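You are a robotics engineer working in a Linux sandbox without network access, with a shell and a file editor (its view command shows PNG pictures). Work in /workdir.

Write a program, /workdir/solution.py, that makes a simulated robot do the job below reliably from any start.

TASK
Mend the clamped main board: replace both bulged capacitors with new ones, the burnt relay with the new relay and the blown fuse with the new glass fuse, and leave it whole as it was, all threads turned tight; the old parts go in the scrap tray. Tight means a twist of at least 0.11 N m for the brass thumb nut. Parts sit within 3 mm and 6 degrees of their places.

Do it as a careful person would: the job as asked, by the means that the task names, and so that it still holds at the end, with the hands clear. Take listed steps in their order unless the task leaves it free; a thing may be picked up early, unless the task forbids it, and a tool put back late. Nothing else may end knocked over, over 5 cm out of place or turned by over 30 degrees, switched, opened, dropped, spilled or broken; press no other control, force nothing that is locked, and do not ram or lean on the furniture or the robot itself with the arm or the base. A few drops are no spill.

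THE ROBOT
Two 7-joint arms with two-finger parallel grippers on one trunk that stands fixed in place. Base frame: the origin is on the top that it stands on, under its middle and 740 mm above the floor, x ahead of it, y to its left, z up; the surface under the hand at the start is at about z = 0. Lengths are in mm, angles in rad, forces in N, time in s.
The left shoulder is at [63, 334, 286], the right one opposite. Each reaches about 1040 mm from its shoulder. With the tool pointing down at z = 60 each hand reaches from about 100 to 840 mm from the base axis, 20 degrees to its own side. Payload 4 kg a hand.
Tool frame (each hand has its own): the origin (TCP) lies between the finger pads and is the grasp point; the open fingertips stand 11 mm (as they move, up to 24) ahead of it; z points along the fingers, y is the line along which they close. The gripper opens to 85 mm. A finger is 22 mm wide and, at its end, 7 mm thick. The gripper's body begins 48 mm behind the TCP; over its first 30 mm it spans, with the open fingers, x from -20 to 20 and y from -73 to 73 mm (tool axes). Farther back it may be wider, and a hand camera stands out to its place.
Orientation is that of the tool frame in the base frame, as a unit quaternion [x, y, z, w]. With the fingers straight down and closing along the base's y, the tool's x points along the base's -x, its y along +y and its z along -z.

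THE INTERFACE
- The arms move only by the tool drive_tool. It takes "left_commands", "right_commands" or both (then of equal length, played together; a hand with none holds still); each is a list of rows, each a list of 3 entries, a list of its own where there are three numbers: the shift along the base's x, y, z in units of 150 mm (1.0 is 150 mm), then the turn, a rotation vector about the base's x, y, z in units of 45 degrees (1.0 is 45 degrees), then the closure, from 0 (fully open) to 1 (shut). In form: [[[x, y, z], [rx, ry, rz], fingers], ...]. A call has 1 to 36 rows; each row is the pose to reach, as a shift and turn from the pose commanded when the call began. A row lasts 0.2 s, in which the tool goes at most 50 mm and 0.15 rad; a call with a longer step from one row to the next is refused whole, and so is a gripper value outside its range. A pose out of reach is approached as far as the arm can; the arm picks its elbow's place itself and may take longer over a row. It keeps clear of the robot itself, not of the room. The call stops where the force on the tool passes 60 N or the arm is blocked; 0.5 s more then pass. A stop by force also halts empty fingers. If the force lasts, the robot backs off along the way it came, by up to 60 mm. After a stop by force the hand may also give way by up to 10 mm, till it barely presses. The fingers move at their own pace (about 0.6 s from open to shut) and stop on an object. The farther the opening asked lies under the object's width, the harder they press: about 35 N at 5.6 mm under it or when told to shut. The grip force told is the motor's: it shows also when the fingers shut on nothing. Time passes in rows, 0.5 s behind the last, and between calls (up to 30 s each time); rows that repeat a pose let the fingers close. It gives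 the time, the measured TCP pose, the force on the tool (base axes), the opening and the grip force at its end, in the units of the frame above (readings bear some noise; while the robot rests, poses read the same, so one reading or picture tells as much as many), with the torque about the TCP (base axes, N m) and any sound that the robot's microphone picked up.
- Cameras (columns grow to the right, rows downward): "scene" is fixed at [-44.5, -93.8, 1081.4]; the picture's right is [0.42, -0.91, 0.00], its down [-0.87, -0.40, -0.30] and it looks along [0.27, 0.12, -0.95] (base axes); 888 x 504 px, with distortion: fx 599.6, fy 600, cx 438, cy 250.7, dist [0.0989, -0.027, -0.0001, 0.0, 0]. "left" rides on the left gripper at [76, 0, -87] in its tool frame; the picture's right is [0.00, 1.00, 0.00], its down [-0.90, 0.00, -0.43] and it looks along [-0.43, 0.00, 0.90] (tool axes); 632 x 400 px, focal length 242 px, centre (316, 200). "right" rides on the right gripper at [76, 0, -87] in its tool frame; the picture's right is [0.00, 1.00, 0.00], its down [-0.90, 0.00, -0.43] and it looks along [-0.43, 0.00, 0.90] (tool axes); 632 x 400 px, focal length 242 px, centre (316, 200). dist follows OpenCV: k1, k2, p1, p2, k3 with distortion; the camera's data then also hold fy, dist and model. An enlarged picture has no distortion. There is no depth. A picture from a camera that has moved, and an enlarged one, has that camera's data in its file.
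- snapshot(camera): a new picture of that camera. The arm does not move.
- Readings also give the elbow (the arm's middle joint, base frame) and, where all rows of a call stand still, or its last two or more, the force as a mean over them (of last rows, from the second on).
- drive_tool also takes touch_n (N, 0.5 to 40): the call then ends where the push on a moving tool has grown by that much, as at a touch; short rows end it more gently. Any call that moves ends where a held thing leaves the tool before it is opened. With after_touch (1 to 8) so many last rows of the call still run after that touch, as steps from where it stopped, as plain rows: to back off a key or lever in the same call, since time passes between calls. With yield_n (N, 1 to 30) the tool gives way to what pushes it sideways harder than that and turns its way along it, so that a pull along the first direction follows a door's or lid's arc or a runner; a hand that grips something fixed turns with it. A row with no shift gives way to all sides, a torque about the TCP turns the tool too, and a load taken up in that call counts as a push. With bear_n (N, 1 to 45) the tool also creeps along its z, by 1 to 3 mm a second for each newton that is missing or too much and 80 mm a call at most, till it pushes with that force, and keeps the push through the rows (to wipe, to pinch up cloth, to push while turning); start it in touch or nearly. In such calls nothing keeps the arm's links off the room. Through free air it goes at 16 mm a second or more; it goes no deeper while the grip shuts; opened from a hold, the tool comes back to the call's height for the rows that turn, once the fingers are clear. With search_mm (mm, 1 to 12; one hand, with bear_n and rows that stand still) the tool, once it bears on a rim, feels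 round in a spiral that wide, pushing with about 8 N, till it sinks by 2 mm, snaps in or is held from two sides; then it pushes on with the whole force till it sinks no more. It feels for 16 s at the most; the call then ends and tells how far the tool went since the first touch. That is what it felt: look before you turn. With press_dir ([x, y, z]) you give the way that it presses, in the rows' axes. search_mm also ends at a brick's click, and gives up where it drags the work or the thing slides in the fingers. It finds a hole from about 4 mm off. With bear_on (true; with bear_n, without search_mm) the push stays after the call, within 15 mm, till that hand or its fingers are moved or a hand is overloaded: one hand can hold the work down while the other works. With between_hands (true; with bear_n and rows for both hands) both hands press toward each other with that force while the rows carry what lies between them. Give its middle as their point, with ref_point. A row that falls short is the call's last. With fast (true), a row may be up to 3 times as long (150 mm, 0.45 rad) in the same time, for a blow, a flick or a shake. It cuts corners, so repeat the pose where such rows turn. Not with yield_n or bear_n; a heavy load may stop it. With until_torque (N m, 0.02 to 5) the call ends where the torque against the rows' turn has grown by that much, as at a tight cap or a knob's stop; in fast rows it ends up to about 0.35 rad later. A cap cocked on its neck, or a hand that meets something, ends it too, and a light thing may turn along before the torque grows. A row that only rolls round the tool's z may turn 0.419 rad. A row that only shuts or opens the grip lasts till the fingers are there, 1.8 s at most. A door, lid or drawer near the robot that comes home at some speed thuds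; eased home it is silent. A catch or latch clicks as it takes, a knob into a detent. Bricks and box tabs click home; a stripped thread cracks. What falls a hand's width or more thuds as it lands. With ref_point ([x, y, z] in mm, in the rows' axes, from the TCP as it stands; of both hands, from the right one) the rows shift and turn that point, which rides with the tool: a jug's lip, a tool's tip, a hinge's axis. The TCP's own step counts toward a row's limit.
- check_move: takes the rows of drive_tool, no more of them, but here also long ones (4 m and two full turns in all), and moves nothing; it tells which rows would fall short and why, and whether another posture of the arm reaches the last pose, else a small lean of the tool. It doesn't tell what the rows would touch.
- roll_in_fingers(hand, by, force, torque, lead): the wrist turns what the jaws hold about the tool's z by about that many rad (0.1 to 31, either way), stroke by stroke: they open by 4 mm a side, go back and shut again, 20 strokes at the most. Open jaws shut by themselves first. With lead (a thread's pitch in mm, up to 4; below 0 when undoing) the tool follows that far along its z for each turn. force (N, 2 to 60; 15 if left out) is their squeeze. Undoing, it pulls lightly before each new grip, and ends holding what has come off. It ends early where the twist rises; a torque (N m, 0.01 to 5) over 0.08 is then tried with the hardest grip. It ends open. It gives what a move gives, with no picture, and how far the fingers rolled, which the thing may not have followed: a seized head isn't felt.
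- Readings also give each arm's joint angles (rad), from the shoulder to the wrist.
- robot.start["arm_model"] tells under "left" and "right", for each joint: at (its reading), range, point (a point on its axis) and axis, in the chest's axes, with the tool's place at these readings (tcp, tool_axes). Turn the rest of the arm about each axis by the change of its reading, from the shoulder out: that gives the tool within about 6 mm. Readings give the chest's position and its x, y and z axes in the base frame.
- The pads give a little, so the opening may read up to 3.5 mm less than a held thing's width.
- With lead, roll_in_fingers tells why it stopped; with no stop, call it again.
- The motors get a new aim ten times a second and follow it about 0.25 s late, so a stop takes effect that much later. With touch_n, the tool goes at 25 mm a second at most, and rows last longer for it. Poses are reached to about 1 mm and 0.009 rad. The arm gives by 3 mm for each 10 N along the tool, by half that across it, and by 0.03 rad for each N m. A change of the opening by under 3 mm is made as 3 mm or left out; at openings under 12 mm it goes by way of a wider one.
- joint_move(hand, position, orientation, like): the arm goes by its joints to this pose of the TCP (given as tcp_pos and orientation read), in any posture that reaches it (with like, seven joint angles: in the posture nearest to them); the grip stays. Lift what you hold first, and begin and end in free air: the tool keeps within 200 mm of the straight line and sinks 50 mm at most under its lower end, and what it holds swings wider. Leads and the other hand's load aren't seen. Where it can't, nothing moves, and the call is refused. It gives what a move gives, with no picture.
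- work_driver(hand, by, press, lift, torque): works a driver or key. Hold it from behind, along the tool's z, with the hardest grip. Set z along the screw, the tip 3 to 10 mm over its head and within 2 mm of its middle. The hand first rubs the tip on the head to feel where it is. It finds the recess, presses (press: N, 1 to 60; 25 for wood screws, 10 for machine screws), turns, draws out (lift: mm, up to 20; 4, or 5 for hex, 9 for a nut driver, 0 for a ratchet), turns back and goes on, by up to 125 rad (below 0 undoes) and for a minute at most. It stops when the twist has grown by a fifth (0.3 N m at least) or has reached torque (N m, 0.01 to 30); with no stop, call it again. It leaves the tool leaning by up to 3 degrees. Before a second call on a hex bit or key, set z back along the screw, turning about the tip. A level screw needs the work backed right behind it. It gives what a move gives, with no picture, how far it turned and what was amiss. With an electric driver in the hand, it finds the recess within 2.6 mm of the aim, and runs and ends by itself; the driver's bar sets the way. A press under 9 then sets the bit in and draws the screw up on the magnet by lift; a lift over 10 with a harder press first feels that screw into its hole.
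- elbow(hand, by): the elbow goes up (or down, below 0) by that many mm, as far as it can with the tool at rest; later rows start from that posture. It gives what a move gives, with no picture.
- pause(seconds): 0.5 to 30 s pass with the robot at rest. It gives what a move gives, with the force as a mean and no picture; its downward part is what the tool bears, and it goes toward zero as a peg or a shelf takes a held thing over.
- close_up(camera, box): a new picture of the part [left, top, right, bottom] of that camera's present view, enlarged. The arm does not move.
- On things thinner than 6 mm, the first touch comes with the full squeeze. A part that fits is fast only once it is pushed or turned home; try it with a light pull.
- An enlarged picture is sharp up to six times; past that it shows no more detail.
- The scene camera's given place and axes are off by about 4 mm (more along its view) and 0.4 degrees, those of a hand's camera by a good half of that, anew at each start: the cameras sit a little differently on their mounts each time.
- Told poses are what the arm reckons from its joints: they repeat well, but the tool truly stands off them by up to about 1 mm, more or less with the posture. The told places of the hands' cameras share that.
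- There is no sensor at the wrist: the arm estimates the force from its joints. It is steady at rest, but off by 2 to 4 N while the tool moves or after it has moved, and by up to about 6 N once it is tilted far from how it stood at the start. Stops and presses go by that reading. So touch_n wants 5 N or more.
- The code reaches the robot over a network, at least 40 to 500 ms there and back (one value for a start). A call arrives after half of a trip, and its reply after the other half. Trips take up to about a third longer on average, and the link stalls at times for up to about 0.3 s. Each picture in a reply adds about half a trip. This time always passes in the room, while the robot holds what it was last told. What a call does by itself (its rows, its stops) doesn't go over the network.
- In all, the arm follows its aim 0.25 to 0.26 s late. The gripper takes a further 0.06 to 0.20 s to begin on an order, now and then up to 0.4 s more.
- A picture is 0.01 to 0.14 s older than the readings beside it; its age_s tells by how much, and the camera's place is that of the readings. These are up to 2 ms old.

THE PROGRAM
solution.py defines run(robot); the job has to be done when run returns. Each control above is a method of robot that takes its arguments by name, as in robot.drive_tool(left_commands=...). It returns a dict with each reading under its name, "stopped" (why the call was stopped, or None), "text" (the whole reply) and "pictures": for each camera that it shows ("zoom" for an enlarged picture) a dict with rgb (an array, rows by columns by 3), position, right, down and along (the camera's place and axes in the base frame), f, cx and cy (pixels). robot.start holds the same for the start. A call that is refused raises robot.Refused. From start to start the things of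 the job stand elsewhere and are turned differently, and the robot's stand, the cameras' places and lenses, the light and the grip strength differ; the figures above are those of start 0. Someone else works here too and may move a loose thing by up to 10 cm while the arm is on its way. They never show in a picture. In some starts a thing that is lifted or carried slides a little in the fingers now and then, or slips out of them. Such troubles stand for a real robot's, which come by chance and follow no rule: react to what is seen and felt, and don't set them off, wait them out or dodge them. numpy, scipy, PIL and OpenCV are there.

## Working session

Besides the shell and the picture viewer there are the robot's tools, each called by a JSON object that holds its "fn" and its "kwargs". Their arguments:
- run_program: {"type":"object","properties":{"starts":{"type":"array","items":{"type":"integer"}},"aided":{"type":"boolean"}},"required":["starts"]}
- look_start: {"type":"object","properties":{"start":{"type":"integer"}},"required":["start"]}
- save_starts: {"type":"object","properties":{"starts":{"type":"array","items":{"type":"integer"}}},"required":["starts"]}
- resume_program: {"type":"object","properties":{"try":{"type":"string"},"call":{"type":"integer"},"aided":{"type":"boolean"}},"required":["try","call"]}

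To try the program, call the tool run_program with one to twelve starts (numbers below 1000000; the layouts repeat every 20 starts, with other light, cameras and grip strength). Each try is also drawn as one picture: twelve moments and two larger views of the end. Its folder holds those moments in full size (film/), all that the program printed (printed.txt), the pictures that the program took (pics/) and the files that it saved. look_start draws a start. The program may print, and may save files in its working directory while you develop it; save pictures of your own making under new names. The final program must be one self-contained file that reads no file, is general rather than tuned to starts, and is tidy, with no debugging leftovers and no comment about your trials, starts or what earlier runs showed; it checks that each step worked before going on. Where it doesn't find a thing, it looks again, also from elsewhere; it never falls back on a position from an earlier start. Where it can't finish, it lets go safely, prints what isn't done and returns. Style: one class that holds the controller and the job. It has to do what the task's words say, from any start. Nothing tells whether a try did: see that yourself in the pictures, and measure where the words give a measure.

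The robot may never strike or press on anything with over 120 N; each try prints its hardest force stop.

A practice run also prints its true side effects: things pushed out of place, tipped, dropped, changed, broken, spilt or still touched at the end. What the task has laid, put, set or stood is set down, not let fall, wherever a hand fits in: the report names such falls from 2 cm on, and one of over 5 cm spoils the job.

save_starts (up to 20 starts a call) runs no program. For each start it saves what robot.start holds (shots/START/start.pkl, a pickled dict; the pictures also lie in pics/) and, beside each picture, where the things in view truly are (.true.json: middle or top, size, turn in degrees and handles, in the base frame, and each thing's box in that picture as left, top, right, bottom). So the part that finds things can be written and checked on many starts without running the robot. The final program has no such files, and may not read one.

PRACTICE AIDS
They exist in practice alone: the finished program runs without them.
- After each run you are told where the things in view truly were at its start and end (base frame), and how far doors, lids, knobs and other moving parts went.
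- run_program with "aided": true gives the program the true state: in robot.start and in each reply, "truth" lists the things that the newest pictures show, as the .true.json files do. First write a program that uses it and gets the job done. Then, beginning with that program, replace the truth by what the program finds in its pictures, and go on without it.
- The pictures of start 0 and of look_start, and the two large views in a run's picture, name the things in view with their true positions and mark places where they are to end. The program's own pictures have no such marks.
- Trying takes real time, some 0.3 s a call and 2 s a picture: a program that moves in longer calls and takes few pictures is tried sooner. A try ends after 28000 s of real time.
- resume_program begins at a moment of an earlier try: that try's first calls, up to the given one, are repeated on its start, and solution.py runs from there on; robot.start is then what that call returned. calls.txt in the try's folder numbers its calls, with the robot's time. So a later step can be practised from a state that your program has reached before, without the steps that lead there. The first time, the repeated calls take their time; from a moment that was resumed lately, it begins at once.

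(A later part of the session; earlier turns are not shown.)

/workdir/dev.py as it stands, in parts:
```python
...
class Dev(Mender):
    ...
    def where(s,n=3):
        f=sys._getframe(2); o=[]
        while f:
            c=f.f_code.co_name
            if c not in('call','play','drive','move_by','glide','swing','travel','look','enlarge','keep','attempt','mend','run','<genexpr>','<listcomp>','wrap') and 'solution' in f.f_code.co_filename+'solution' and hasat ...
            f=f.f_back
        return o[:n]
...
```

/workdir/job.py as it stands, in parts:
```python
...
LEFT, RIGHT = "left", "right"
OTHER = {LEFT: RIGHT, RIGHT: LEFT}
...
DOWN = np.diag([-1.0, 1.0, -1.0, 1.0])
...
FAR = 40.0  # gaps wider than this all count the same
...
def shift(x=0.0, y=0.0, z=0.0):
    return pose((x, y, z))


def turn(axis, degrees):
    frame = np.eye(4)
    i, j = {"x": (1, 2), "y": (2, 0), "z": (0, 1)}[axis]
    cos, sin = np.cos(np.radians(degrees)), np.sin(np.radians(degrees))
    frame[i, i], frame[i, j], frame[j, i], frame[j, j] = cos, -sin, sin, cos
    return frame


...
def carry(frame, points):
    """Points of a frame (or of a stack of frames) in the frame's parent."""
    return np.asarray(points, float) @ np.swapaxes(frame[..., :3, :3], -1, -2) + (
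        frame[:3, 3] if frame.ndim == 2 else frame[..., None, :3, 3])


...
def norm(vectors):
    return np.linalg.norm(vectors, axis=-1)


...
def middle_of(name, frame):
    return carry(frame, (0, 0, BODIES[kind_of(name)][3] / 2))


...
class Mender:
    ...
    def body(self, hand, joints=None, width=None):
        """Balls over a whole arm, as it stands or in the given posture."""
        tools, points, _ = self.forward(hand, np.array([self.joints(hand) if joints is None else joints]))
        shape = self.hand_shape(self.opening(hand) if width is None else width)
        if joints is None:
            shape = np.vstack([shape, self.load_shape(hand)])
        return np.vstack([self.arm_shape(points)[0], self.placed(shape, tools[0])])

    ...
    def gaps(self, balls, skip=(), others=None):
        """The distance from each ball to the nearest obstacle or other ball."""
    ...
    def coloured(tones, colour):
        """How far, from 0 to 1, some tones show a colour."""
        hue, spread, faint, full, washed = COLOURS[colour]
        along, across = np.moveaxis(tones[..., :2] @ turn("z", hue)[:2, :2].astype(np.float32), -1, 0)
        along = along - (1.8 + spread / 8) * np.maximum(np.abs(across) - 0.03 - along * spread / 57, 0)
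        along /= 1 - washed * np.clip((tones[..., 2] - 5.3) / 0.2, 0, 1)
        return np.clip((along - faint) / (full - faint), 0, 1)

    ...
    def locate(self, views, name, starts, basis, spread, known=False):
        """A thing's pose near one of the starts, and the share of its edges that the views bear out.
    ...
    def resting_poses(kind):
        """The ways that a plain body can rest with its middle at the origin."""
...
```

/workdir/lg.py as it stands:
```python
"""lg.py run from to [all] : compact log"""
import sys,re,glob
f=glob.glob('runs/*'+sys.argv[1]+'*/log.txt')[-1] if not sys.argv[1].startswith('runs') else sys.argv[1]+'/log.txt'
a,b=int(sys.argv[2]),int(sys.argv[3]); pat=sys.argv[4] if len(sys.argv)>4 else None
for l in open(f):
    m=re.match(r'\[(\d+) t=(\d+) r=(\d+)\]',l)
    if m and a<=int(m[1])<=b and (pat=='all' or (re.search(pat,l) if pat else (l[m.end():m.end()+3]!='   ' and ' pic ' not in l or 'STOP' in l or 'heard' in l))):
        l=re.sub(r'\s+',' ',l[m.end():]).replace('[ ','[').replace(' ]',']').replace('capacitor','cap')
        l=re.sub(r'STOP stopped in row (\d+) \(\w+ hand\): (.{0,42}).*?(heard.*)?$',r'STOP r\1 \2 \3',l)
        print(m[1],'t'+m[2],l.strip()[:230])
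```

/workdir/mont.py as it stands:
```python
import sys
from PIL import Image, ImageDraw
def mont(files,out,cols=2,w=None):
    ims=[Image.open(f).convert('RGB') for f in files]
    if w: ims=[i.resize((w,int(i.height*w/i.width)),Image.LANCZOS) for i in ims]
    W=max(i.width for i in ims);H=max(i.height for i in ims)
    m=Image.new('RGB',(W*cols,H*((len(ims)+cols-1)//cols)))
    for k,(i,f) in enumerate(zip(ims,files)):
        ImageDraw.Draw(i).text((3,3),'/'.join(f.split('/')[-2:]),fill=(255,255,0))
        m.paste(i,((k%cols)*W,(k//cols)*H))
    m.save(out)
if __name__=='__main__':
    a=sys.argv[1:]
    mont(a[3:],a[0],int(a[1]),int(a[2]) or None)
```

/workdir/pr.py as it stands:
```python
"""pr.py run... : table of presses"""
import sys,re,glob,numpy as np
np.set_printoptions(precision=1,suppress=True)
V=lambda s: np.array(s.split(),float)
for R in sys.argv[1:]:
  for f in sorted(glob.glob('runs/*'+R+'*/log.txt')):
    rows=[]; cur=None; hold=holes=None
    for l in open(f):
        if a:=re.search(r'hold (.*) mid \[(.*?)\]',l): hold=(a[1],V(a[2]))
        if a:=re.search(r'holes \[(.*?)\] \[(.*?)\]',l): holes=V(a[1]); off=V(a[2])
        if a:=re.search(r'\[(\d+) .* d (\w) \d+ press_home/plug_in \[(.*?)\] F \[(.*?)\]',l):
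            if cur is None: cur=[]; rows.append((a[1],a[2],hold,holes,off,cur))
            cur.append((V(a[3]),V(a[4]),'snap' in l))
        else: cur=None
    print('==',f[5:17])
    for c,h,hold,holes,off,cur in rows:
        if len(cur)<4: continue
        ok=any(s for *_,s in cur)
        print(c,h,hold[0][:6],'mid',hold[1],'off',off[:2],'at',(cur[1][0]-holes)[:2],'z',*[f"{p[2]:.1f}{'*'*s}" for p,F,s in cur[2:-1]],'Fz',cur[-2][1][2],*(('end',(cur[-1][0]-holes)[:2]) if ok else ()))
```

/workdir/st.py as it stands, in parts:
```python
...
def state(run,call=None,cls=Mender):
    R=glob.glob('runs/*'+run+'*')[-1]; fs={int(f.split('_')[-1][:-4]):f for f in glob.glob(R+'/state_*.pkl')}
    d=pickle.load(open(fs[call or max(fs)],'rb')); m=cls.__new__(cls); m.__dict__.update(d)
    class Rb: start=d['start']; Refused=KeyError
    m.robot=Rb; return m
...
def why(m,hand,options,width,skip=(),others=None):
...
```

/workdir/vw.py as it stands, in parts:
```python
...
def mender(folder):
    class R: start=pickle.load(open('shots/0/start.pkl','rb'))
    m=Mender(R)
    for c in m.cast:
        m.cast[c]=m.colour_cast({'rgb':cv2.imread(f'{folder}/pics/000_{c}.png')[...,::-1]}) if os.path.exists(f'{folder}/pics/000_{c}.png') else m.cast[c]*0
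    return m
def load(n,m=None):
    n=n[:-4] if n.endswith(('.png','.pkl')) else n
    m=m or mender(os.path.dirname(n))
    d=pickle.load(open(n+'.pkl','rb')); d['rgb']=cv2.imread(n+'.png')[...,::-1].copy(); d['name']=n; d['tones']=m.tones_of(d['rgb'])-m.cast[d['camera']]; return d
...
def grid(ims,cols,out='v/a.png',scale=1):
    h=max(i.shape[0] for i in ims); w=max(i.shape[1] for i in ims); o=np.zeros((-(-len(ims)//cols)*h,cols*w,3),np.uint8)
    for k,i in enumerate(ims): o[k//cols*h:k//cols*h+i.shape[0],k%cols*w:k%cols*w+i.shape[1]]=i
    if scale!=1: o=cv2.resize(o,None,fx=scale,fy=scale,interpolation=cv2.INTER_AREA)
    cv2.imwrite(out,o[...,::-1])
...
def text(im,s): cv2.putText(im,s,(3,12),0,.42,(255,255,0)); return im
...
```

```bash
cd /workdir && python3 lg.py 019_start433 330 386 '' | cut -c1-170 | tail -30; python3 lg.py 019_start433 345 376 all | cut -c1-150; cat st.py
```

```text
331 t769 hold second new cap mid [2.49 0.45 20.57] d [0.55 0.37 0.32] [-0.11 0.21 0.56] 0.31
332 t769 holes [239.94 11.84 35.5] [-0.6 -0.1 0.]
343 t790 hold second new cap mid [2.91 0.42 19.9] d [0.42 -0.03 -0.67] [0.01 -0.22 -0.74] 0.31
344 t790 holes [239.84 11.74 35.5] [-0.7 -0.2 0.]
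352 t809 d l 5 press_home/plug_in [240. 14.9 74.8] F [0.3 0.6 8.8] Tz 0.03 op 22.0 heard: snap
357 t814 stripe True 0.49
357 t814 STEP scrap burnt relay
359 t820 glance burnt relay [0.19 0.05 0.] [0. 0. 0.13] 0.49
364 t826 d l 4 take/pick_up [240.5 -24. 84.9] F [-0.1 0.2 -2.3] Tz -0.17 op 28.0 heard: pop
366 t827 hold burnt relay mid [0.35 -0.19 23.19] d [0.79 -0.19 0.09] [-0.36 -1.07 0.14] 0.36
370 t844 hold burnt relay mid [-1.1 -0.07 23.48] d [-1.45 0.11 0.29] [-0.01 0.55 -0.28] 0.44
374 t850 TROUBLE NoWay('the left hand does not get to the tray') scrap/tray_spots/tray_spots
386 t878 best burnt relay 3 [441.44 -247.68 3.77] 0.65
386 t878 FOUND burnt relay [440.6 -246.35 6.99] z [0. 1. -0.] x [1. -0. -0.]
345 t793 d l 1 plug_in/fit [240.1 15.8 129.9] F [0.8 0.6 -1.5] Tz -0.04 op 22.0
346 t794 d l 2 press_home/plug_in [239.4 15.4 85.] F [1.2 0.6 0.5] Tz 0.04 op 22.0
347 t796 d l 9 press_home/plug_in [240.4 14.7 80.3] F [0.9 0.8 6.2] Tz 0.06 op 22.0
348 t797 d l 1 press_home/plug_in [240.4 14.7 80.5] F [1.6 -0.3 1.4] Tz 0.04 op 22.0
349 t804 d l 30 press_home/plug_in [240.2 14.8 80.] F [0.8 0.8 7.4] Tz 0.01 op 22.0
350 t806 d l 6 press_home/plug_in [240.2 14.8 79.9] F [0.3 1.8 12.6] Tz -0.01 op 22.0
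351 t807 d l 5 press_home/plug_in [240.1 14.8 79.8] F [-0.6 2.8 17.5] Tz 0.0 op 22.0
352 t809 d l 5 press_home/plug_in [240. 14.9 74.8] F [0.3 0.6 8.8] Tz 0.03 op 22.0 heard: snap
353 t810 d l 1 press_home/plug_in [240. 14.9 74.8] F [1.6 -0.4 1.] Tz 0.04 op 22.0
354 t811 d l 1 set_fingers/release [239.9 15.3 74.5] F [1.1 0.5 0.2] Tz -0.04 op 32.5
355 t812 d l 3 release/plug_in [239. 15.4 129.2] F [0.9 0.4 -1.5] Tz -0.18 op 32.5
356 t814 j l 0 approach/view_from [235.6 6.2 141.] F [1.1 0.4 -1.] Tz -0.09 op 32.5
357 t814 pic v084_shows_stripe_second_new_cap
357 t814 stripe True 0.49
357 t814 STEP scrap burnt relay
358 t818 d l 1 set_fingers/reach_for [235.8 6.6 140.9] F [0.9 0.1 -0.9] Tz -0.11 op 40.2
359 t820 j l 0 approach/reach_for [240.5 -23.8 126.4] F [0.4 0.5 -0.9] Tz -0.02 op 40.2
359 t820 glance burnt relay [0.19 0.05 0.] [0. 0. 0.13] 0.49
360 t821 d l 1 reach_for/take [240.3 -23.8 126.4] F [0.2 0.5 -0.8] Tz -0.03 op 40.2
361 t822 d l 2 reach_for/take [240.7 -24.3 96.1] F [1.2 0.1 0.1] Tz 0.01 op 40.2
362 t823 d l 5 reach_for/take [240.9 -24.5 71.6] F [0.7 -0.2 0.7] Tz -0.01 op 40.2
363 t825 d l 1 set_fingers/close_on [239.9 -24.1 71.8] F [-1.4 -0.1 1.5] Tz 0.0 op 28.0
364 t826 d l 4 take/pick_up [240.5 -24. 84.9] F [-0.1 0.2 -2.3] Tz -0.17 op 28.0 heard: pop
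365 t827 d l 2 take/pick_up [240.8 -24.4 127.2] F [1.6 -0.6 -1.2] Tz -0.13 op 28.0
366 t827 pic v085_measure_hold_burnt_relay
366 t827 hold burnt relay mid [0.35 -0.19 23.19] d [0.79 -0.19 0.09] [-0.36 -1.07 0.14] 0.36
367 t840 d l 2 convey/approach [240.3 -23.8 161.7] F [0.9 -0.5 -2.3] Tz -0.07 op 28.0
368 t843 d l 12 convey/approach [440.1 -220.2 126.8] F [1.2 1.4 -1.2] Tz -0.08 op 28.0
369 t844 d l 2 convey/approach [440.1 -220.2 80.5] F [1.1 1.8 -1.5] Tz -0.15 op 28.0
370 t844 pic v086_measure_hold_burnt_relay
370 t844 hold burnt relay mid [-1.1 -0.07 23.48] d [-1.45 0.11 0.29] [-0.01 0.55 -0.28] 0.44
371 t846 d l 2 put/lay_in_the_open [439.7 -220.2 42.8] F [1.4 1.2 -1.8] Tz -0.24 op 28.0
372 t847 d l 4 put/lay_in_the_open [439.5 -220.3 25.9] F [2.2 2.2 -0.8] Tz -0.22 op 28.0
373 t848 d l 1 set_fingers/release [439.4 -220.3 26.3] F [2.3 2.6 -1.1] Tz -0.32 op 39.5
374 t850 d l 3 release/put [439.8 -219.7 81.] F [1.4 2. -3.4] Tz -0.13 op 39.5
374 t850 TROUBLE NoWay('the left hand does not get to the tray') scrap/tray_spots/tray_spots
375 t851 d l 6 back_off/back_off [439. -220.3 136.5] F [1.9 2.1 -4.1] Tz -0.34 op 39.5
376 t851 pic v087_search_burnt_relay
from vw import *
import time,re
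def state(run,call=None,cls=Mender):
    R=glob.glob('runs/*'+run+'*')[-1]; fs={int(f.split('_')[-1][:-4]):f for f in glob.glob(R+'/state_*.pkl')}
    d=pickle.load(open(fs[call or max(fs)],'rb')); m=cls.__new__(cls); m.__dict__.update(d)
    class Rb: start=d['start']; Refused=KeyError
    m.robot=Rb; return m
def blame(m,balls,skip=(),others=None):
    names=[n for n in (*m.solids,*m.things) if n not in skip]; o={}
    for n in names:
        g=m.gaps(balls,[k for k in (*m.solids,*m.things) if k!=n])
        if g.min()<6: o[n]=(round(float(g.min()),1),int(np.unravel_index(g.argmin(),g.shape)[-1]))
    if others is not None: o['other']=round(float(m.gaps(balls,[*m.solids,*m.things],others).min()),1)
    return o
def why(m,hand,options,width,skip=(),others=None):
    shape=m.hand_shape(width); others=m.body(OTHER[hand]) if others is None else others
    for c,poses in options:
        tr=m.fill_in(np.array([poses])); span=norm(carry(tr,[(0,0,-309)])[:,:,0]-m.arms[hand]['points'][1])
        low,high=m.arms[hand]['range'].T; J,e=m.converge(hand,m.random.uniform(low,high,(200,7)),np.repeat(tr[:,0],200,0),50,inset=.08); J=J[e>.08]
        s=f'{hand} x{poses[-1][:3,0].round(1)} span {span.min():.0f}-{span.max():.0f} hand {blame(m,m.placed(shape,tr[0]),skip,others)} ik {len(J)}'
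        if len(J):
            P,e=m.follow(hand,J,np.repeat(tr,len(J),0)); g=m.arm_gaps(hand,P.reshape(-1,7),shape,others)[0].reshape(len(J),-1).min(1); ok=(e>.08)&(g>0); b=np.argmax(np.where(e>.08,g,-99))
            s+=f' ok {ok.sum()} gap {g[b]:.0f} ease {e[b]:.2f}'
            if not ok.any(): s+=str(blame(m,m.arm_shape(m.forward(hand,P[b])[1])[:,5:],(),others))
        print(s)
```

```bash
cd /workdir && ls runs/019_start433 | grep state | tr '\n' ' '; cat > j1.py <<'E'
from st import *
np.set_printoptions(precision=1,suppress=True,linewidth=200)
m=state('019_start433',357)
print({k:middle_of(k,v) for k,v in m.things.items()}); print(m.solids['leaflet'][0][0][:3,3], m.held, m.astray)
hand=LEFT; target=middle_of('tray',m.things['tray']); distance=230
sight, eye = turn("y", -14)[:3, 2], m.mount[hand][:3, 3]
ways = list(product(range(0,360,45), enumerate((14,26)), (distance, 0.8 * distance, 1.25 * distance)))
tools = np.array([shift(*target) @ turn("z", heading) @ turn("y", 14 - slant) @ DOWN @ shift(*-(eye + far * sight)) for heading, (_, slant), far in ways])
lines = np.linspace(carry(tools, [eye])[:, 0], target, 40, axis=1)
spread = np.broadcast_to(np.linspace(14, 4, 40)[:, None], lines.shape[:2] + (1,))
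room = m.gaps(np.concatenate([lines, spread], axis=2), ['tray'], m.body(OTHER[hand]))
room = np.where(norm(lines - target) > 22, room, FAR).min(axis=1)
for w,t,r in zip(ways,tools,room):
    print(w,round(r),t[:3,3],end=' '); why(m,hand,[(0,[t])],28)
E
python3 j1.py | cut -c1-200
```

```text
state_0.pkl state_116.pkl state_166.pkl state_184.pkl state_188.pkl state_208.pkl state_280.pkl state_298.pkl state_357.pkl state_375.pkl state_407.pkl state_439.pkl state_471.pkl state_504.pkl state_535.pkl state_538.pkl state_66.pkl {'burnt relay': array([240.4, -24.1,  48.5]), 'blown fuse': array([191.5,  30. ,  46. ]), 'middle capacitor': array([240.5,  47.9,  55.5]), 'tray': array([370.6, 279.7,  14. ]), 'foam': array([ 276.8,
[545.2  87.8 133.4] {'left': None, 'right': None} set()
(0, (0, 14), 230) -9 [390.3 279.9 150.8] left x[-1.  0.  0.] span 375-375 hand {'other': 40.0} ik 111 ok 111 gap 40 ease 0.38
(0, (0, 14), 184.0) -9 [401.4 279.9 106.2] left x[-1.  0.  0.] span 366-366 hand {'other': 40.0} ik 118 ok 97 gap 40 ease 0.44
(0, (0, 14), 287.5) -10 [376.4 279.9 206.6] left x[-1.  0.  0.] span 392-392 hand {'other': 40.0} ik 85 ok 85 gap 40 ease 0.19
(0, (1, 26), 230) -5 [361.4 279.9 151.9] left x[-1.   0.  -0.2] span 294-294 hand {'other': 40.0} ik 85 ok 85 gap 40 ease 0.17
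(0, (1, 26), 184.0) -6 [381.5 279.9 110.6] left x[-1.   0.  -0.2] span 289-289 hand {'other': 40.0} ik 125 ok 114 gap 40 ease 0.17
(0, (1, 26), 287.5) -6 [336.2 279.9 203.6] left x[-1.   0.  -0.2] span 308-308 hand {'other': 40.0} ik 90 ok 83 gap 40 ease 0.12
(45, (0, 14), 230) -10 [384.4 293.7 150.8] left x[-0.7 -0.7  0. ] span 368-368 hand {'other': 40.0} ik 119 ok 117 gap 40 ease 0.16
(45, (0, 14), 184.0) -10 [392.3 301.6 106.2] left x[-0.7 -0.7  0. ] span 355-355 hand {'other': 40.0} ik 141 ok 114 gap 40 ease 0.32
(45, (0, 14), 287.5) -10 [374.6 283.9 206.6] left x[-0.7 -0.7  0. ] span 390-390 hand {'other': 40.0} ik 97 ok 97 gap 40 ease 0.25
(45, (1, 26), 230) -6 [364.  273.3 151.9] left x[-0.7 -0.7 -0.2] span 324-324 hand {'other': 40.0} ik 129 ok 129 gap 40 ease 0.16
(45, (1, 26), 184.0) -6 [378.2 287.6 110.6] left x[-0.7 -0.7 -0.2] span 312-312 hand {'other': 40.0} ik 130 ok 125 gap 40 ease 0.16
(45, (1, 26), 287.5) -6 [346.2 255.5 203.6] left x[-0.7 -0.7 -0.2] span 347-347 hand {'other': 40.0} ik 114 ok 111 gap 40 ease 0.19
(90, (0, 14), 230) -12 [370.5 299.4 150.8] left x[-0. -1.  0.] span 355-355 hand {'other': 40.0} ik 103 ok 93 gap 40 ease 0.16
(90, (0, 14), 184.0) -12 [370.5 310.5 106.2] left x[-0. -1.  0.] span 334-334 hand {'other': 40.0} ik 103 ok 88 gap 40 ease 0.35
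(90, (0, 14), 287.5) -12 [370.5 285.5 206.6] left x[-0. -1.  0.] span 387-387 hand {'other': 40.0} ik 82 ok 82 gap 40 ease 0.16
(90, (1, 26), 230) -7 [370.5 270.5 151.9] left x[-0.  -1.  -0.2] span 373-373 hand {'other': 40.0} ik 120 ok 120 gap 40 ease 0.16
(90, (1, 26), 184.0) -7 [370.5 290.7 110.6] left x[-0.  -1.  -0.2] span 350-350 hand {'other': 40.0} ik 107 ok 90 gap 40 ease 0.33
(90, (1, 26), 287.5) -7 [370.5 245.3 203.6] left x[-0.  -1.  -0.2] span 408-408 hand {'other': 40.0} ik 102 ok 102 gap 40 ease 0.45
(135, (0, 14), 230) -13 [356.6 293.5 150.8] left x[ 0.7 -0.7  0. ] span 344-344 hand {'other': 40.0} ik 107 ok 105 gap 40 ease 0.28
(135, (0, 14), 184.0) -13 [348.7 301.4 106.2] left x[ 0.7 -0.7  0. ] span 315-315 hand {'other': 40.0} ik 121 ok 99 gap 40 ease 0.16
(135, (0, 14), 287.5) -12 [366.5 283.7 206.6] left x[ 0.7 -0.7  0. ] span 384-384 hand {'other': 40.0} ik 96 ok 96 gap 40 ease 0.16
(135, (1, 26), 230) -8 [377.  273.1 151.9] left x[ 0.7 -0.7 -0.2] span 411-411 hand {'other': 40.0} ik 105 ok 105 gap 40 ease 0.47
(135, (1, 26), 184.0) -9 [362.8 287.4 110.6] left x[ 0.7 -0.7 -0.2] span 379-379 hand {'other': 40.0} ik 100 ok 84 gap 40 ease 0.47
(135, (1, 26), 287.5) -8 [394.9 255.3 203.6] left x[ 0.7 -0.7 -0.2] span 454-454 hand {'other': 40.0} ik 106 ok 106 gap 40 ease 0.44
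(180, (0, 14), 230) -12 [350.9 279.6 150.8] left x[ 1. -0.  0.] span 341-341 hand {'other': 40.0} ik 112 ok 96 gap 40 ease 0.27
(180, (0, 14), 184.0) -12 [339.8 279.6 106.2] left x[ 1. -0.  0.] span 310-310 hand {'other': 40.0} ik 100 ok 84 gap 40 ease 0.16
(180, (0, 14), 287.5) -12 [364.9 279.6 206.6] left x[ 1. -0.  0.] span 383-383 hand {'other': 40.0} ik 99 ok 99 gap 40 ease 0.34
(180, (1, 26), 230) -7 [379.8 279.6 151.9] left x[ 1.  -0.  -0.2] span 420-420 hand {'other': 40.0} ik 111 ok 111 gap 40 ease 0.43
(180, (1, 26), 184.0) -7 [359.7 279.6 110.6] left x[ 1.  -0.  -0.2] span 387-387 hand {'other': 40.0} ik 96 ok 81 gap 40 ease 0.45
(180, (1, 26), 287.5) -7 [405.  279.6 203.6] left x[ 1.  -0.  -0.2] span 465-465 hand {'other': 40.0} ik 97 ok 97 gap 40 ease 0.48
(225, (0, 14), 230) -10 [356.8 265.7 150.8] left x[0.7 0.7 0. ] span 348-348 hand {'other': 40.0} ik 105 ok 95 gap 40 ease 0.16
(225, (0, 14), 184.0) -10 [348.9 257.9 106.2] left x[0.7 0.7 0. ] span 323-323 hand {'other': 40.0} ik 116 ok 102 gap 40 ease 0.16
(225, (0, 14), 287.5) -10 [366.6 275.6 206.6] left x[0.7 0.7 0. ] span 385-385 hand {'other': 40.0} ik 93 ok 93 gap 40 ease 0.33
(225, (1, 26), 230) -6 [377.2 286.2 151.9] left x[ 0.7  0.7 -0.2] span 397-397 hand {'other': 40.0} ik 109 ok 90 gap 40 ease 0.16
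(225, (1, 26), 184.0) -6 [363.  271.9 110.6] left x[ 0.7  0.7 -0.2] span 368-368 hand {'other': 40.0} ik 110 ok 86 gap 40 ease 0.43
(225, (1, 26), 287.5) -6 [395.  304.  203.6] left x[ 0.7  0.7 -0.2] span 437-437 hand {'next bench': (3.7, 76), 'other': 40.0} ik 101 ok 88 gap 40 ease 0.41
(270, (0, 14), 230) -9 [370.7 260.1 150.8] left x[0. 1. 0.] span 361-361 hand {'other': 40.0} ik 93 ok 86 gap 40 ease 0.32
(270, (0, 14), 184.0) -9 [370.7 248.9 106.2] left x[0. 1. 0.] span 345-345 hand {'other': 40.0} ik 110 ok 93 gap 40 ease 0.31
(270, (0, 14), 287.5) -10 [370.7 274.  206.6] left x[0. 1. 0.] span 389-389 hand {'other': 40.0} ik 93 ok 93 gap 40 ease 0.28
(270, (1, 26), 230) -5 [370.7 289.  151.9] left x[ 0.   1.  -0.2] span 351-351 hand {'other': 40.0} ik 103 ok 88 gap 40 ease 0.16
(270, (1, 26), 184.0) -6 [370.7 268.8 110.6] left x[ 0.   1.  -0.2] span 333-333 hand {'other': 40.0} ik 111 ok 100 gap 40 ease 0.16
(270, (1, 26), 287.5) -6 [370.7 314.2 203.6] left x[ 0.   1.  -0.2] span 381-381 hand {'other': 40.0} ik 93 ok 85 gap 40 ease 0.27
(315, (0, 14), 230) -9 [384.6 265.9 150.8] left x[-0.7  0.7  0. ] span 372-372 hand {'other': 40.0} ik 115 ok 99 gap 40 ease 0.51
(315, (0, 14), 184.0) -9 [392.5 258.1 106.2] left x[-0.7  0.7  0. ] span 362-362 hand {'other': 40.0} ik 121 ok 101 gap 40 ease 0.16
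(315, (0, 14), 287.5) -10 [374.8 275.8 206.6] left x[-0.7  0.7  0. ] span 392-392 hand {'other': 40.0} ik 106 ok 106 gap 40 ease 0.16
(315, (1, 26), 230) -6 [364.2 286.4 151.9] left x[-0.7  0.7 -0.2] span 306-306 hand {'other': 40.0} ik 123 ok 109 gap 40 ease 0.26
(315, (1, 26), 184.0) -6 [378.4 272.1 110.6] left x[-0.7  0.7 -0.2] span 299-299 hand {'other': 40.0} ik 133 ok 111 gap 40 ease 0.20
(315, (1, 26), 287.5) -7 [346.3 304.2 203.6] left x[-0.7  0.7 -0.2] span 324-324 hand {'other': 40.0} ik 120 ok 108 gap 40 ease 0.16
```

```bash
cd /workdir && R=runs/019_start427; python3 mont.py v/a.png 4 420 $R/v092*.png $R/v093*.png $R/v096*.png $R/v097*.png $R/v098*.png $R/v099*.png $R/v100*.png $R/v104*.png $R/v105*.png $R/v106*.png $R/v112*.png $R/v113*.png $R/v114*.png $R/v115*.png $R/v116*.png $R/v119*.png
```

```text
(no output)
```

View /workdir/v/a.png

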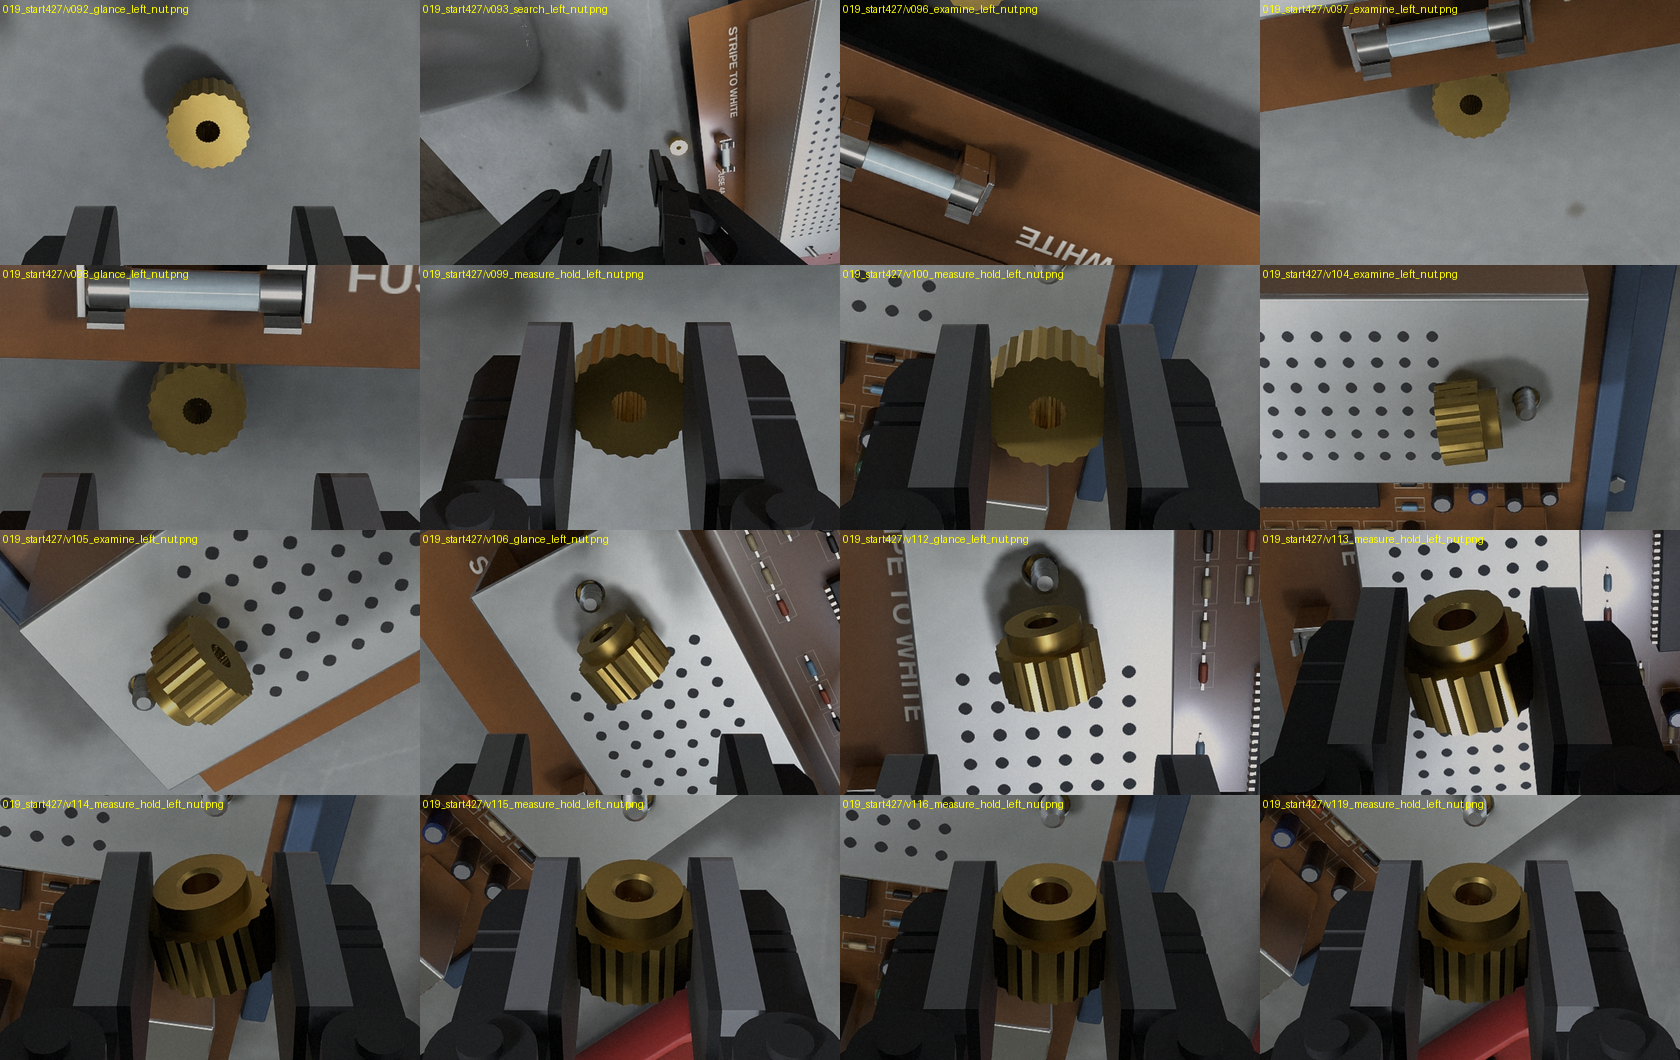

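```bash
cd /workdir && python3 lg.py 019_start428 205 535 'TROUBLE|FOUND|STEP|heard|best' | cut -c1-200; python3 lg.py 019_start430 280 420 'TROUBLE|FOUND|STEP|heard|best' | cut -c1-200;  python3 pr.py 019 | awk '/==/{printf "\n%s ",$2;next}{printf "%s%s ",$3,(/\*/?"*":"-")}'
```

```text
213 t501 STEP find_bulged
218 t506 STEP scrap first bulged cap
227 t524 d l 4 take/pick_up [240.1 84.1 92.] F [0.5 -1.6 0.8] Tz -0.01 op 22.1 heard: pop
238 t542 STEP fit first new cap first bulged cap
249 t566 TROUBLE RuntimeError('the first new cap slipped out of the right hand') fit/plug_in/fetch/get_hold_of/pick_up/take/glide/drive/play/check_hold
258 t579 best first new cap 2 [327.29 -182.42 13.56] 0.57
258 t579 FOUND first new cap [327.44 -182.26 10.93] z [0.84 0.55 0.] x [0.53 -0.81 0.26]
282 t623 best first new cap 2 [529.63 -356.32 11.43] 0.63
282 t623 FOUND first new cap [529.91 -357.98 10.77] z [0.01 -1. 0.] x [-0.97 -0.01 0.26]
310 t690 j l 0 approach/plug_in [285.4 44. 167.9] F [-0.6 0.9 0.2] Tz 0.1 op 0.0 STOP stopped (left hand): the held thing left the tool; the commanded pose is now the measured one heard: thud
310 t690 TROUBLE RuntimeError('the first new cap slipped out of the left hand') fit/plug_in/approach/travel/<genexpr>/swing/swing/check_hold
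319 t708 best first new cap 2 [289.26 -61.58 52.73] 0.48
319 t708 FOUND first new cap [290.96 -58.17 48.15] z [-0.91 0.42 0.01] x [-0.3 -0.63 -0.71]
345 t754 best first new cap 2 [531.61 -359.12 12.05] 0.39
345 t754 FOUND first new cap [532.14 -359.76 8.61] z [-0.99 0.06 -0.12] x [-0.13 -0.54 0.83]
383 t837 d l 5 press_home/plug_in [240.7 82.8 78.5] F [0.8 0.5 9.] Tz 0.12 op 22.1 heard: snap
389 t848 STEP scrap second bulged cap
396 t859 d l 4 take/pick_up [239.9 12.3 92.4] F [0.3 -0.8 1.3] Tz -0.14 op 22.1 heard: pop
407 t877 STEP fit second new cap second bulged cap
435 t932 best second new cap 2 [139.61 -117.79 10.78] 0.6
435 t932 FOUND second new cap [140.98 -118.51 10.76] z [0.71 -0.7 0.] x [-0.68 -0.69 0.26]
476 t1025 d r 7 press_home/plug_in [240. 12.7 76.6] F [-0.3 -2.4 7.8] Tz 0.05 op 22.1 heard: snap
482 t1036 STEP scrap burnt relay
491 t1054 d l 4 take/pick_up [239.4 -23.4 84.6] F [0.7 -0.1 1.8] Tz -0.05 op 28.2 heard: pop
501 t1073 TROUBLE NoWay('the left hand does not get to the tray') scrap/tray_spots/tray_spots
514 t1103 best burnt relay 3 [529.82 -358.75 4.1] 0.63
514 t1103 FOUND burnt relay [528.46 -357.18 6.87] z [-0.75 0.66 -0.01] x [0.66 0.75 -0.]
524 t1120 TROUBLE NoWay('the right hand has no free way') scrap/lay_in_the_open/put/approach
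525 t1135 TROUBLE NoWay('the right hand has no free way') scrap/lay_in_the_open/put/approach
525 t1135 TROUBLE NoWay('the right hand has no free way') scrap/lay_in_the_open/put/approach
525 t1135 TROUBLE NoWay('the right hand has no free way') scrap/lay_in_the_open/put/approach
525 t1135 TROUBLE NoWay('the right hand has no free way') scrap/lay_in_the_open/put/approach
525 t1135 STEP set_down left
525 t1135 STEP rest left
525 t1135 STEP set_down right
531 t1171 STEP rest right
319 t865 TROUBLE RuntimeError('the second new cap slipped out of the left hand') fit/plug_in/glide/drive/play/check_hold
329 t885 best second new cap 2 [259.89 0.94 53.26] 0.52
329 t885 FOUND second new cap [259.65 1.78 46.92] z [0.95 -0.31 0.06] x [-0.31 -0.95 -0.09]
355 t942 best second new cap 2 [138.24 -153. 14.57] 0.57
355 t942 FOUND second new cap [140.12 -153.93 10.76] z [0.01 -1. -0.] x [-0.97 -0.01 -0.26]
395 t1045 d l 5 press_home/plug_in [241.1 12.3 77.2] F [-0.5 0.1 10.5] Tz 0.19 op 21.6 heard: snap
400 t1052 STEP scrap burnt relay
407 t1064 d l 4 take/pick_up [239.7 -24.5 84.8] F [0.5 -0.5 0.] Tz -0.11 op 28.1 heard: pop
418 t1083 STEP fit new relay burnt relay

019_start420 first* second* new* 
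019_start421 first* second* new* 
019_start422 first* second* new* 
019_start423 first* second* new- new* 
019_start424 first* second* new* 
019_start425 first* second* new* 
019_start426 first* second* new* 
019_start427 first* second* new* 
019_start428 first* second* 
019_start430 first* second* new* 
019_start433 first* second- second* 
019_start438 first* second* new* 
```

```bash
cd /workdir && cat vw.py; grep -l 'examine.*nut' -r runs/*/log.txt | head -20; ls runs
```

```text
import pickle,cv2,numpy as np,glob,json,os
from job import *
np.set_printoptions(precision=2,suppress=True,linewidth=200)
def mender(folder):
    class R: start=pickle.load(open('shots/0/start.pkl','rb'))
    m=Mender(R)
    for c in m.cast:
        m.cast[c]=m.colour_cast({'rgb':cv2.imread(f'{folder}/pics/000_{c}.png')[...,::-1]}) if os.path.exists(f'{folder}/pics/000_{c}.png') else m.cast[c]*0
    return m
def load(n,m=None):
    n=n[:-4] if n.endswith(('.png','.pkl')) else n
    m=m or mender(os.path.dirname(n))
    d=pickle.load(open(n+'.pkl','rb')); d['rgb']=cv2.imread(n+'.png')[...,::-1].copy(); d['name']=n; d['tones']=m.tones_of(d['rgb'])-m.cast[d['camera']]; return d
def plane(v,F,u0,u1,w0,w1,res,step=10,gain=1):
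    U,W=np.meshgrid(np.arange(u0,u1,res),np.arange(w0,w1,res)); uv=Mender.project(v,carry(F,np.stack([U,W,0*U],-1))).astype(np.float32)
    im=cv2.remap(v['rgb'],uv[...,0],uv[...,1],1); im=np.clip(im.astype(float)*gain,0,255).astype(np.uint8); o=im.copy()
    for k in range(-(-u0//step)*step,u1,step): c=int((k-u0)/res); cv2.line(o,(c,0),(c,9999),(0,255,255),1); cv2.putText(im,str(k),(c,10),0,.33,(255,255,0))
    for k in range(-(-w0//step)*step,w1,step): c=int((k-w0)/res); cv2.line(o,(0,c),(9999,c),(0,255,255),1); cv2.putText(im,str(k),(0,c),0,.33,(255,255,0))
    return cv2.addWeighted(im,.8,o,.2,0)
def grid(ims,cols,out='v/a.png',scale=1):
    h=max(i.shape[0] for i in ims); w=max(i.shape[1] for i in ims); o=np.zeros((-(-len(ims)//cols)*h,cols*w,3),np.uint8)
    for k,i in enumerate(ims): o[k//cols*h:k//cols*h+i.shape[0],k%cols*w:k%cols*w+i.shape[1]]=i
    if scale!=1: o=cv2.resize(o,None,fx=scale,fy=scale,interpolation=cv2.INTER_AREA)
    cv2.imwrite(out,o[...,::-1])
def dots(im,px,col=(0,255,0),r=1):
    for u in np.reshape(px,(-1,2)): cv2.circle(im,(int(u[0]*16),int(u[1]*16)),r*16,col,-1,cv2.LINE_AA,4)
    return im
def overlay(m,v,kind,F,crop=None,gain=1):
    im=np.clip(v['rgb']*float(gain),0,255).astype(np.uint8).copy(); P,n,s=m.edges_of(v,kind,F); u=m.project(v,carry(F,P)); dots(im,u)
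    dots(im,m.project(v,carry(F,[(0,0,-6)])),(255,0,0),3); dots(im,m.project(v,carry(F,[(-BODIES[kind][0],0,BODIES[kind][3])])),(255,0,255),3)
    if crop:
        c=(u.min(0)+u.max(0))/2; r=max(np.ptp(u,axis=0).max()*.62,10); M=np.array([[crop/2/r,0,crop/2-c[0]*crop/2/r],[0,crop/2/r,crop/2-c[1]*crop/2/r]])
        im=cv2.warpAffine(im,M,(crop,crop),flags=cv2.INTER_LINEAR)
    return im
def calibrated(f):
    m=mender(f)
    for h in OTHER:
        V=[load(x,m) for x in sorted(glob.glob(f+f'/v*cal_{h}.png'))]
        if V: G=V[0]['board']@shift(z=COVER_TOP-47.5); m.found=m.calibrate(h,[(v,m.read_dots(v,G)) for v in V],G)
    return m
def loadc(x,m): v=load(x,m); v['pose']=v['told']@m.mount_error.get(v['camera'],np.eye(4)); return v
def text(im,s): cv2.putText(im,s,(3,12),0,.42,(255,255,0)); return im
def compare(m,v,kind,F,size=150,mid=None):
    eye,rays,col,cnt=m.patch(v,kind,middle_of(kind,F) if mid is None else mid); r=m.render(kind,F,eye,rays)
    return cv2.resize((np.dstack([r,col,col*0+(1-cnt)*.5])*255).astype(np.uint8),(size,size))
def wire(m,v,name,F,col=(0,255,0),im=None,gain=1.6,r=1):
    im=np.clip(v['rgb']*float(gain),0,255).astype(np.uint8).copy() if im is None else im
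    ch={**v,'bits':WIREFRAMES[kind_of(name)][1],'kind':kind_of(name),'tinted':True}; w,b,c,s=m.bits_in_sight(ch,F[None])
    return dots(im,m.project(v,carry(F,ch['bits'][b,:3])),col,r)
runs/016_start307/log.txt
runs/018_start414/log.txt
runs/019_start427/log.txt
002_start0
004_start0
005_start0
006_start0
007_start0
008_start0
009_start0
010_start0
010_start20
010_start40
011_start102
011_start106
011_start107
011_start109
011_start113
011_start116
012_start2
013_start200
013_start202
013_start209
014_start201
014_start205
014_start208
014_start217
015_start220
015_start221
015_start222
015_start226
016_start300
016_start301
016_start302
016_start303
016_start304
016_start305
016_start306
016_start307
016_start308
016_start309
016_start310
016_start311
017_start321
018_start408
018_start409
018_start410
018_start411
018_start412
018_start413
018_start414
018_start415
018_start416
018_start417
018_start418
018_start419
019_start420
019_start421
019_start422
019_start423
019_start424
019_start425
019_start426
019_start427
019_start428
019_start430
019_start433
019_start438
```

```bash
cd /workdir && grep -h -E 'pic v[0-9]+_examine.*nut|FOUND.*nut|best.*nut' runs/016_start307/log.txt runs/018_start414/log.txt runs/019_start427/log.txt | cut -c1-150; cat > j2.py <<'E'
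from st import *
import job
m=mender('runs/019_start427'); R='runs/019_start427/'
def V(*n): return [load(glob.glob(R+f'v{k:03d}*.png')[0],m) for k in n]
RP=m.resting_poses('nut')
for ns,mid in (((104,105),(289.8,254.6,91.3)),((110,111),(289.6,254.8,91.4)),((96,97),(210.65,179.97,22.71)),((97,),(210.65,179.97,22.71))):
    vs=V(*ns); B=shift(*mid)
    for lab,sel in (('up',abs(RP[:,2,2])>.5),('ly',abs(RP[:,2,2])<.5)):
        for k in range(2):
            t=time.time(); F,s=m.locate(vs,'left nut',B@RP[sel],B,(3,3,2.5,8,8,8)); print(ns,lab,middle_of('nut',F),F[:3,2],round(s,2),round(time.time()-t,1))
E
python3 j2.py
```

```text
[160 t=447 r=677] pic v044_examine_right_nut
[162 t=452 r=683] pic v045_examine_right_nut
[162 t=452 r=686] best right nut 2 [ 371.69 -126.55    8.75] 0.72
[162 t=452 r=686] FOUND right nut [ 371.66 -126.39    7.18] z [-0.  0.  1.] x [ 1. -0.  0.]
[189 t=500 r=726] pic v050_examine_right_nut
[191 t=506 r=732] pic v051_examine_right_nut
[191 t=506 r=734] best right nut 2 [217.81 -37.63  18.79] 0.2
[203 t=527 r=758] pic v055_examine_right_nut
[205 t=533 r=764] pic v056_examine_right_nut
[205 t=533 r=766] best right nut 2 [298.93 -91.01  86.82] 0.12
[239 t=597 r=839] pic v067_examine_right_nut
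[241 t=606 r=850] pic v068_examine_right_nut
[241 t=606 r=853] best right nut 2 [219.92 -38.83  13.1 ] 0.34
[241 t=606 r=853] FOUND right nut [222.23 -39.17   9.2 ] z [-0.93 -0.38 -0.  ] x [-0.38  0.93  0.  ]
[248 t=623 r=873] pic v072_examine_right_nut
[250 t=629 r=881] pic v073_examine_right_nut
[250 t=629 r=887] best right nut 2 [218.69 -37.08  22.92] 0.15
[253 t=638 r=895] pic v074_examine_right_nut
[255 t=645 r=901] pic v075_examine_right_nut
[255 t=645 r=904] best right nut 2 [218.66 -37.69  18.07] 0.24
[267 t=666 r=929] pic v079_examine_right_nut
[269 t=672 r=935] pic v080_examine_right_nut
[269 t=672 r=937] best right nut 2 [298.92 -91.13  87.13] 0.12
[280 t=696 r=963] pic v083_examine_right_nut
[282 t=702 r=972] pic v084_examine_right_nut
[282 t=702 r=974] best right nut 2 [308.95 -92.93  93.77] 0.12
[290 t=721 r=997] pic v087_examine_right_nut
[292 t=728 r=1004] pic v088_examine_right_nut
[292 t=728 r=1006] best right nut 2 [222.18 -30.48  26.88] 0.21
[305 t=755 r=1039] pic v095_examine_right_nut
[307 t=765 r=1048] pic v096_examine_right_nut
[307 t=765 r=1052] best right nut 2 [221.26 -39.29  10.75] 0.36
[307 t=765 r=1052] FOUND right nut [222.64 -38.92   9.83] z [-0.92 -0.4  -0.06] x [ 0.39 -0.92  0.08]
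[313 t=782 r=1071] pic v100_examine_right_nut
[315 t=788 r=1079] pic v101_examine_right_nut
[315 t=788 r=1082] best right nut 2 [218.23 -36.99  21.84] 0.15
[317 t=795 r=1089] pic v102_examine_right_nut
[319 t=803 r=1096] pic v103_examine_right_nut
[319 t=803 r=1099] best right nut 2 [222.39 -39.49   9.24] 0.42
[319 t=803 r=1099] FOUND right nut [222.58 -39.02   9.24] z [-0.92 -0.4   0.  ] x [ 0.4  -0.92  0.  ]
[463 t=1035 r=1898] pic v096_examine_left_nut
[465 t=1044 r=1907] pic v097_examine_left_nut
[465 t=1044 r=1908] best left nut 2 [210.65 179.97  22.71] 0.37
[465 t=1044 r=1908] FOUND left nut [211.89 178.02  16.64] z [-0.07 -0.01  1.  ] x [1.   0.02 0.07]
[485 t=1077 r=1963] pic v104_examine_left_nut
[487 t=1086 r=1973] pic v105_examine_left_nut
[487 t=1086 r=1974] best left nut 2 [289.8  254.63  91.34] 0.33
[487 t=1086 r=1974] FOUND left nut [290.   253.61  90.04] z [0.15 0.03 0.99] x [ 0.99  0.03 -0.15]
[501 t=1110 r=2009] pic v110_examine_left_nut
[503 t=1120 r=2021] pic v111_examine_left_nut
[503 t=1120 r=2022] best left nut 2 [289.63 254.76  91.39] 0.32
[503 t=1120 r=2022] FOUND left nut [289.98 253.91  89.92] z [-0.02 -0.01  1.  ] x [ 1.   -0.04  0.02]
(104, 105) up [290.06 253.65  90.08] [-0.01  0.    1.  ] 0.32 1.4
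(104, 105) up [289.8  253.69  89.94] [0.15 0.02 0.99] 0.34 1.4
(104, 105) ly [290.01 256.37  92.02] [-0.09 -0.95  0.31] 0.28 1.4
(104, 105) ly [288.51 256.72  90.72] [ 0.39 -0.92 -0.06] 0.26 1.5
(110, 111) up [290.48 253.9   89.92] [-0.08  0.    1.  ] 0.31 1.5
(110, 111) up [290.03 253.87  90.03] [-0.02 -0.03  1.  ] 0.32 1.5
(110, 111) ly [288.55 256.87  89.72] [ 0.4  -0.91 -0.07] 0.26 1.4
(110, 111) ly [289.56 256.68  91.55] [ 0.02 -0.95  0.32] 0.3 1.5
(96, 97) up [211.43 178.06  15.61] [-0.1   0.01  1.  ] 0.39 1.4
(96, 97) up [208.97 178.31  12.14] [-0.01  0.    1.  ] 0.48 1.4
(96, 97) ly [205.65 178.33  17.85] [ 0.97 -0.03 -0.24] 0.37 1.5
(96, 97) ly [205.66 178.36  17.83] [ 0.97 -0.03 -0.24] 0.37 1.6
(97,) up [212.37 178.03  17.34] [-0.08 -0.02  1.  ] 0.52 0.6
(97,) up [210.83 178.07  15.21] [-0.02  0.01  1.  ] 0.53 0.6
(97,) ly [207.71 178.33  21.5 ] [ 0.95 -0.08 -0.29] 0.38 0.6
(97,) ly [207.74 178.11  21.68] [ 0.96 -0.03 -0.28] 0.39 0.7
```

```bash
cd /workdir && cat > j3.py <<'E'
from st import *
ims=[]
for R,ns in (('runs/019_start427/',(104,105,96,97)),('runs/018_start414/',(50,51,67,68,72,73,102,103))):
    m=mender(R)
    for k in ns:
        v=load(glob.glob(R+f'v{k:03d}*.png')[0],m); c=m.coloured(v['tones'],'nut')
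        im=np.vstack([v['rgb'],np.dstack([c*255]*3).astype(np.uint8)]); ims.append(text(cv2.resize(im,None,fx=.44,fy=.44,interpolation=cv2.INTER_AREA),str(k)))
grid(ims,6)
E
python3 j3.py
```

```text
(no output)
```

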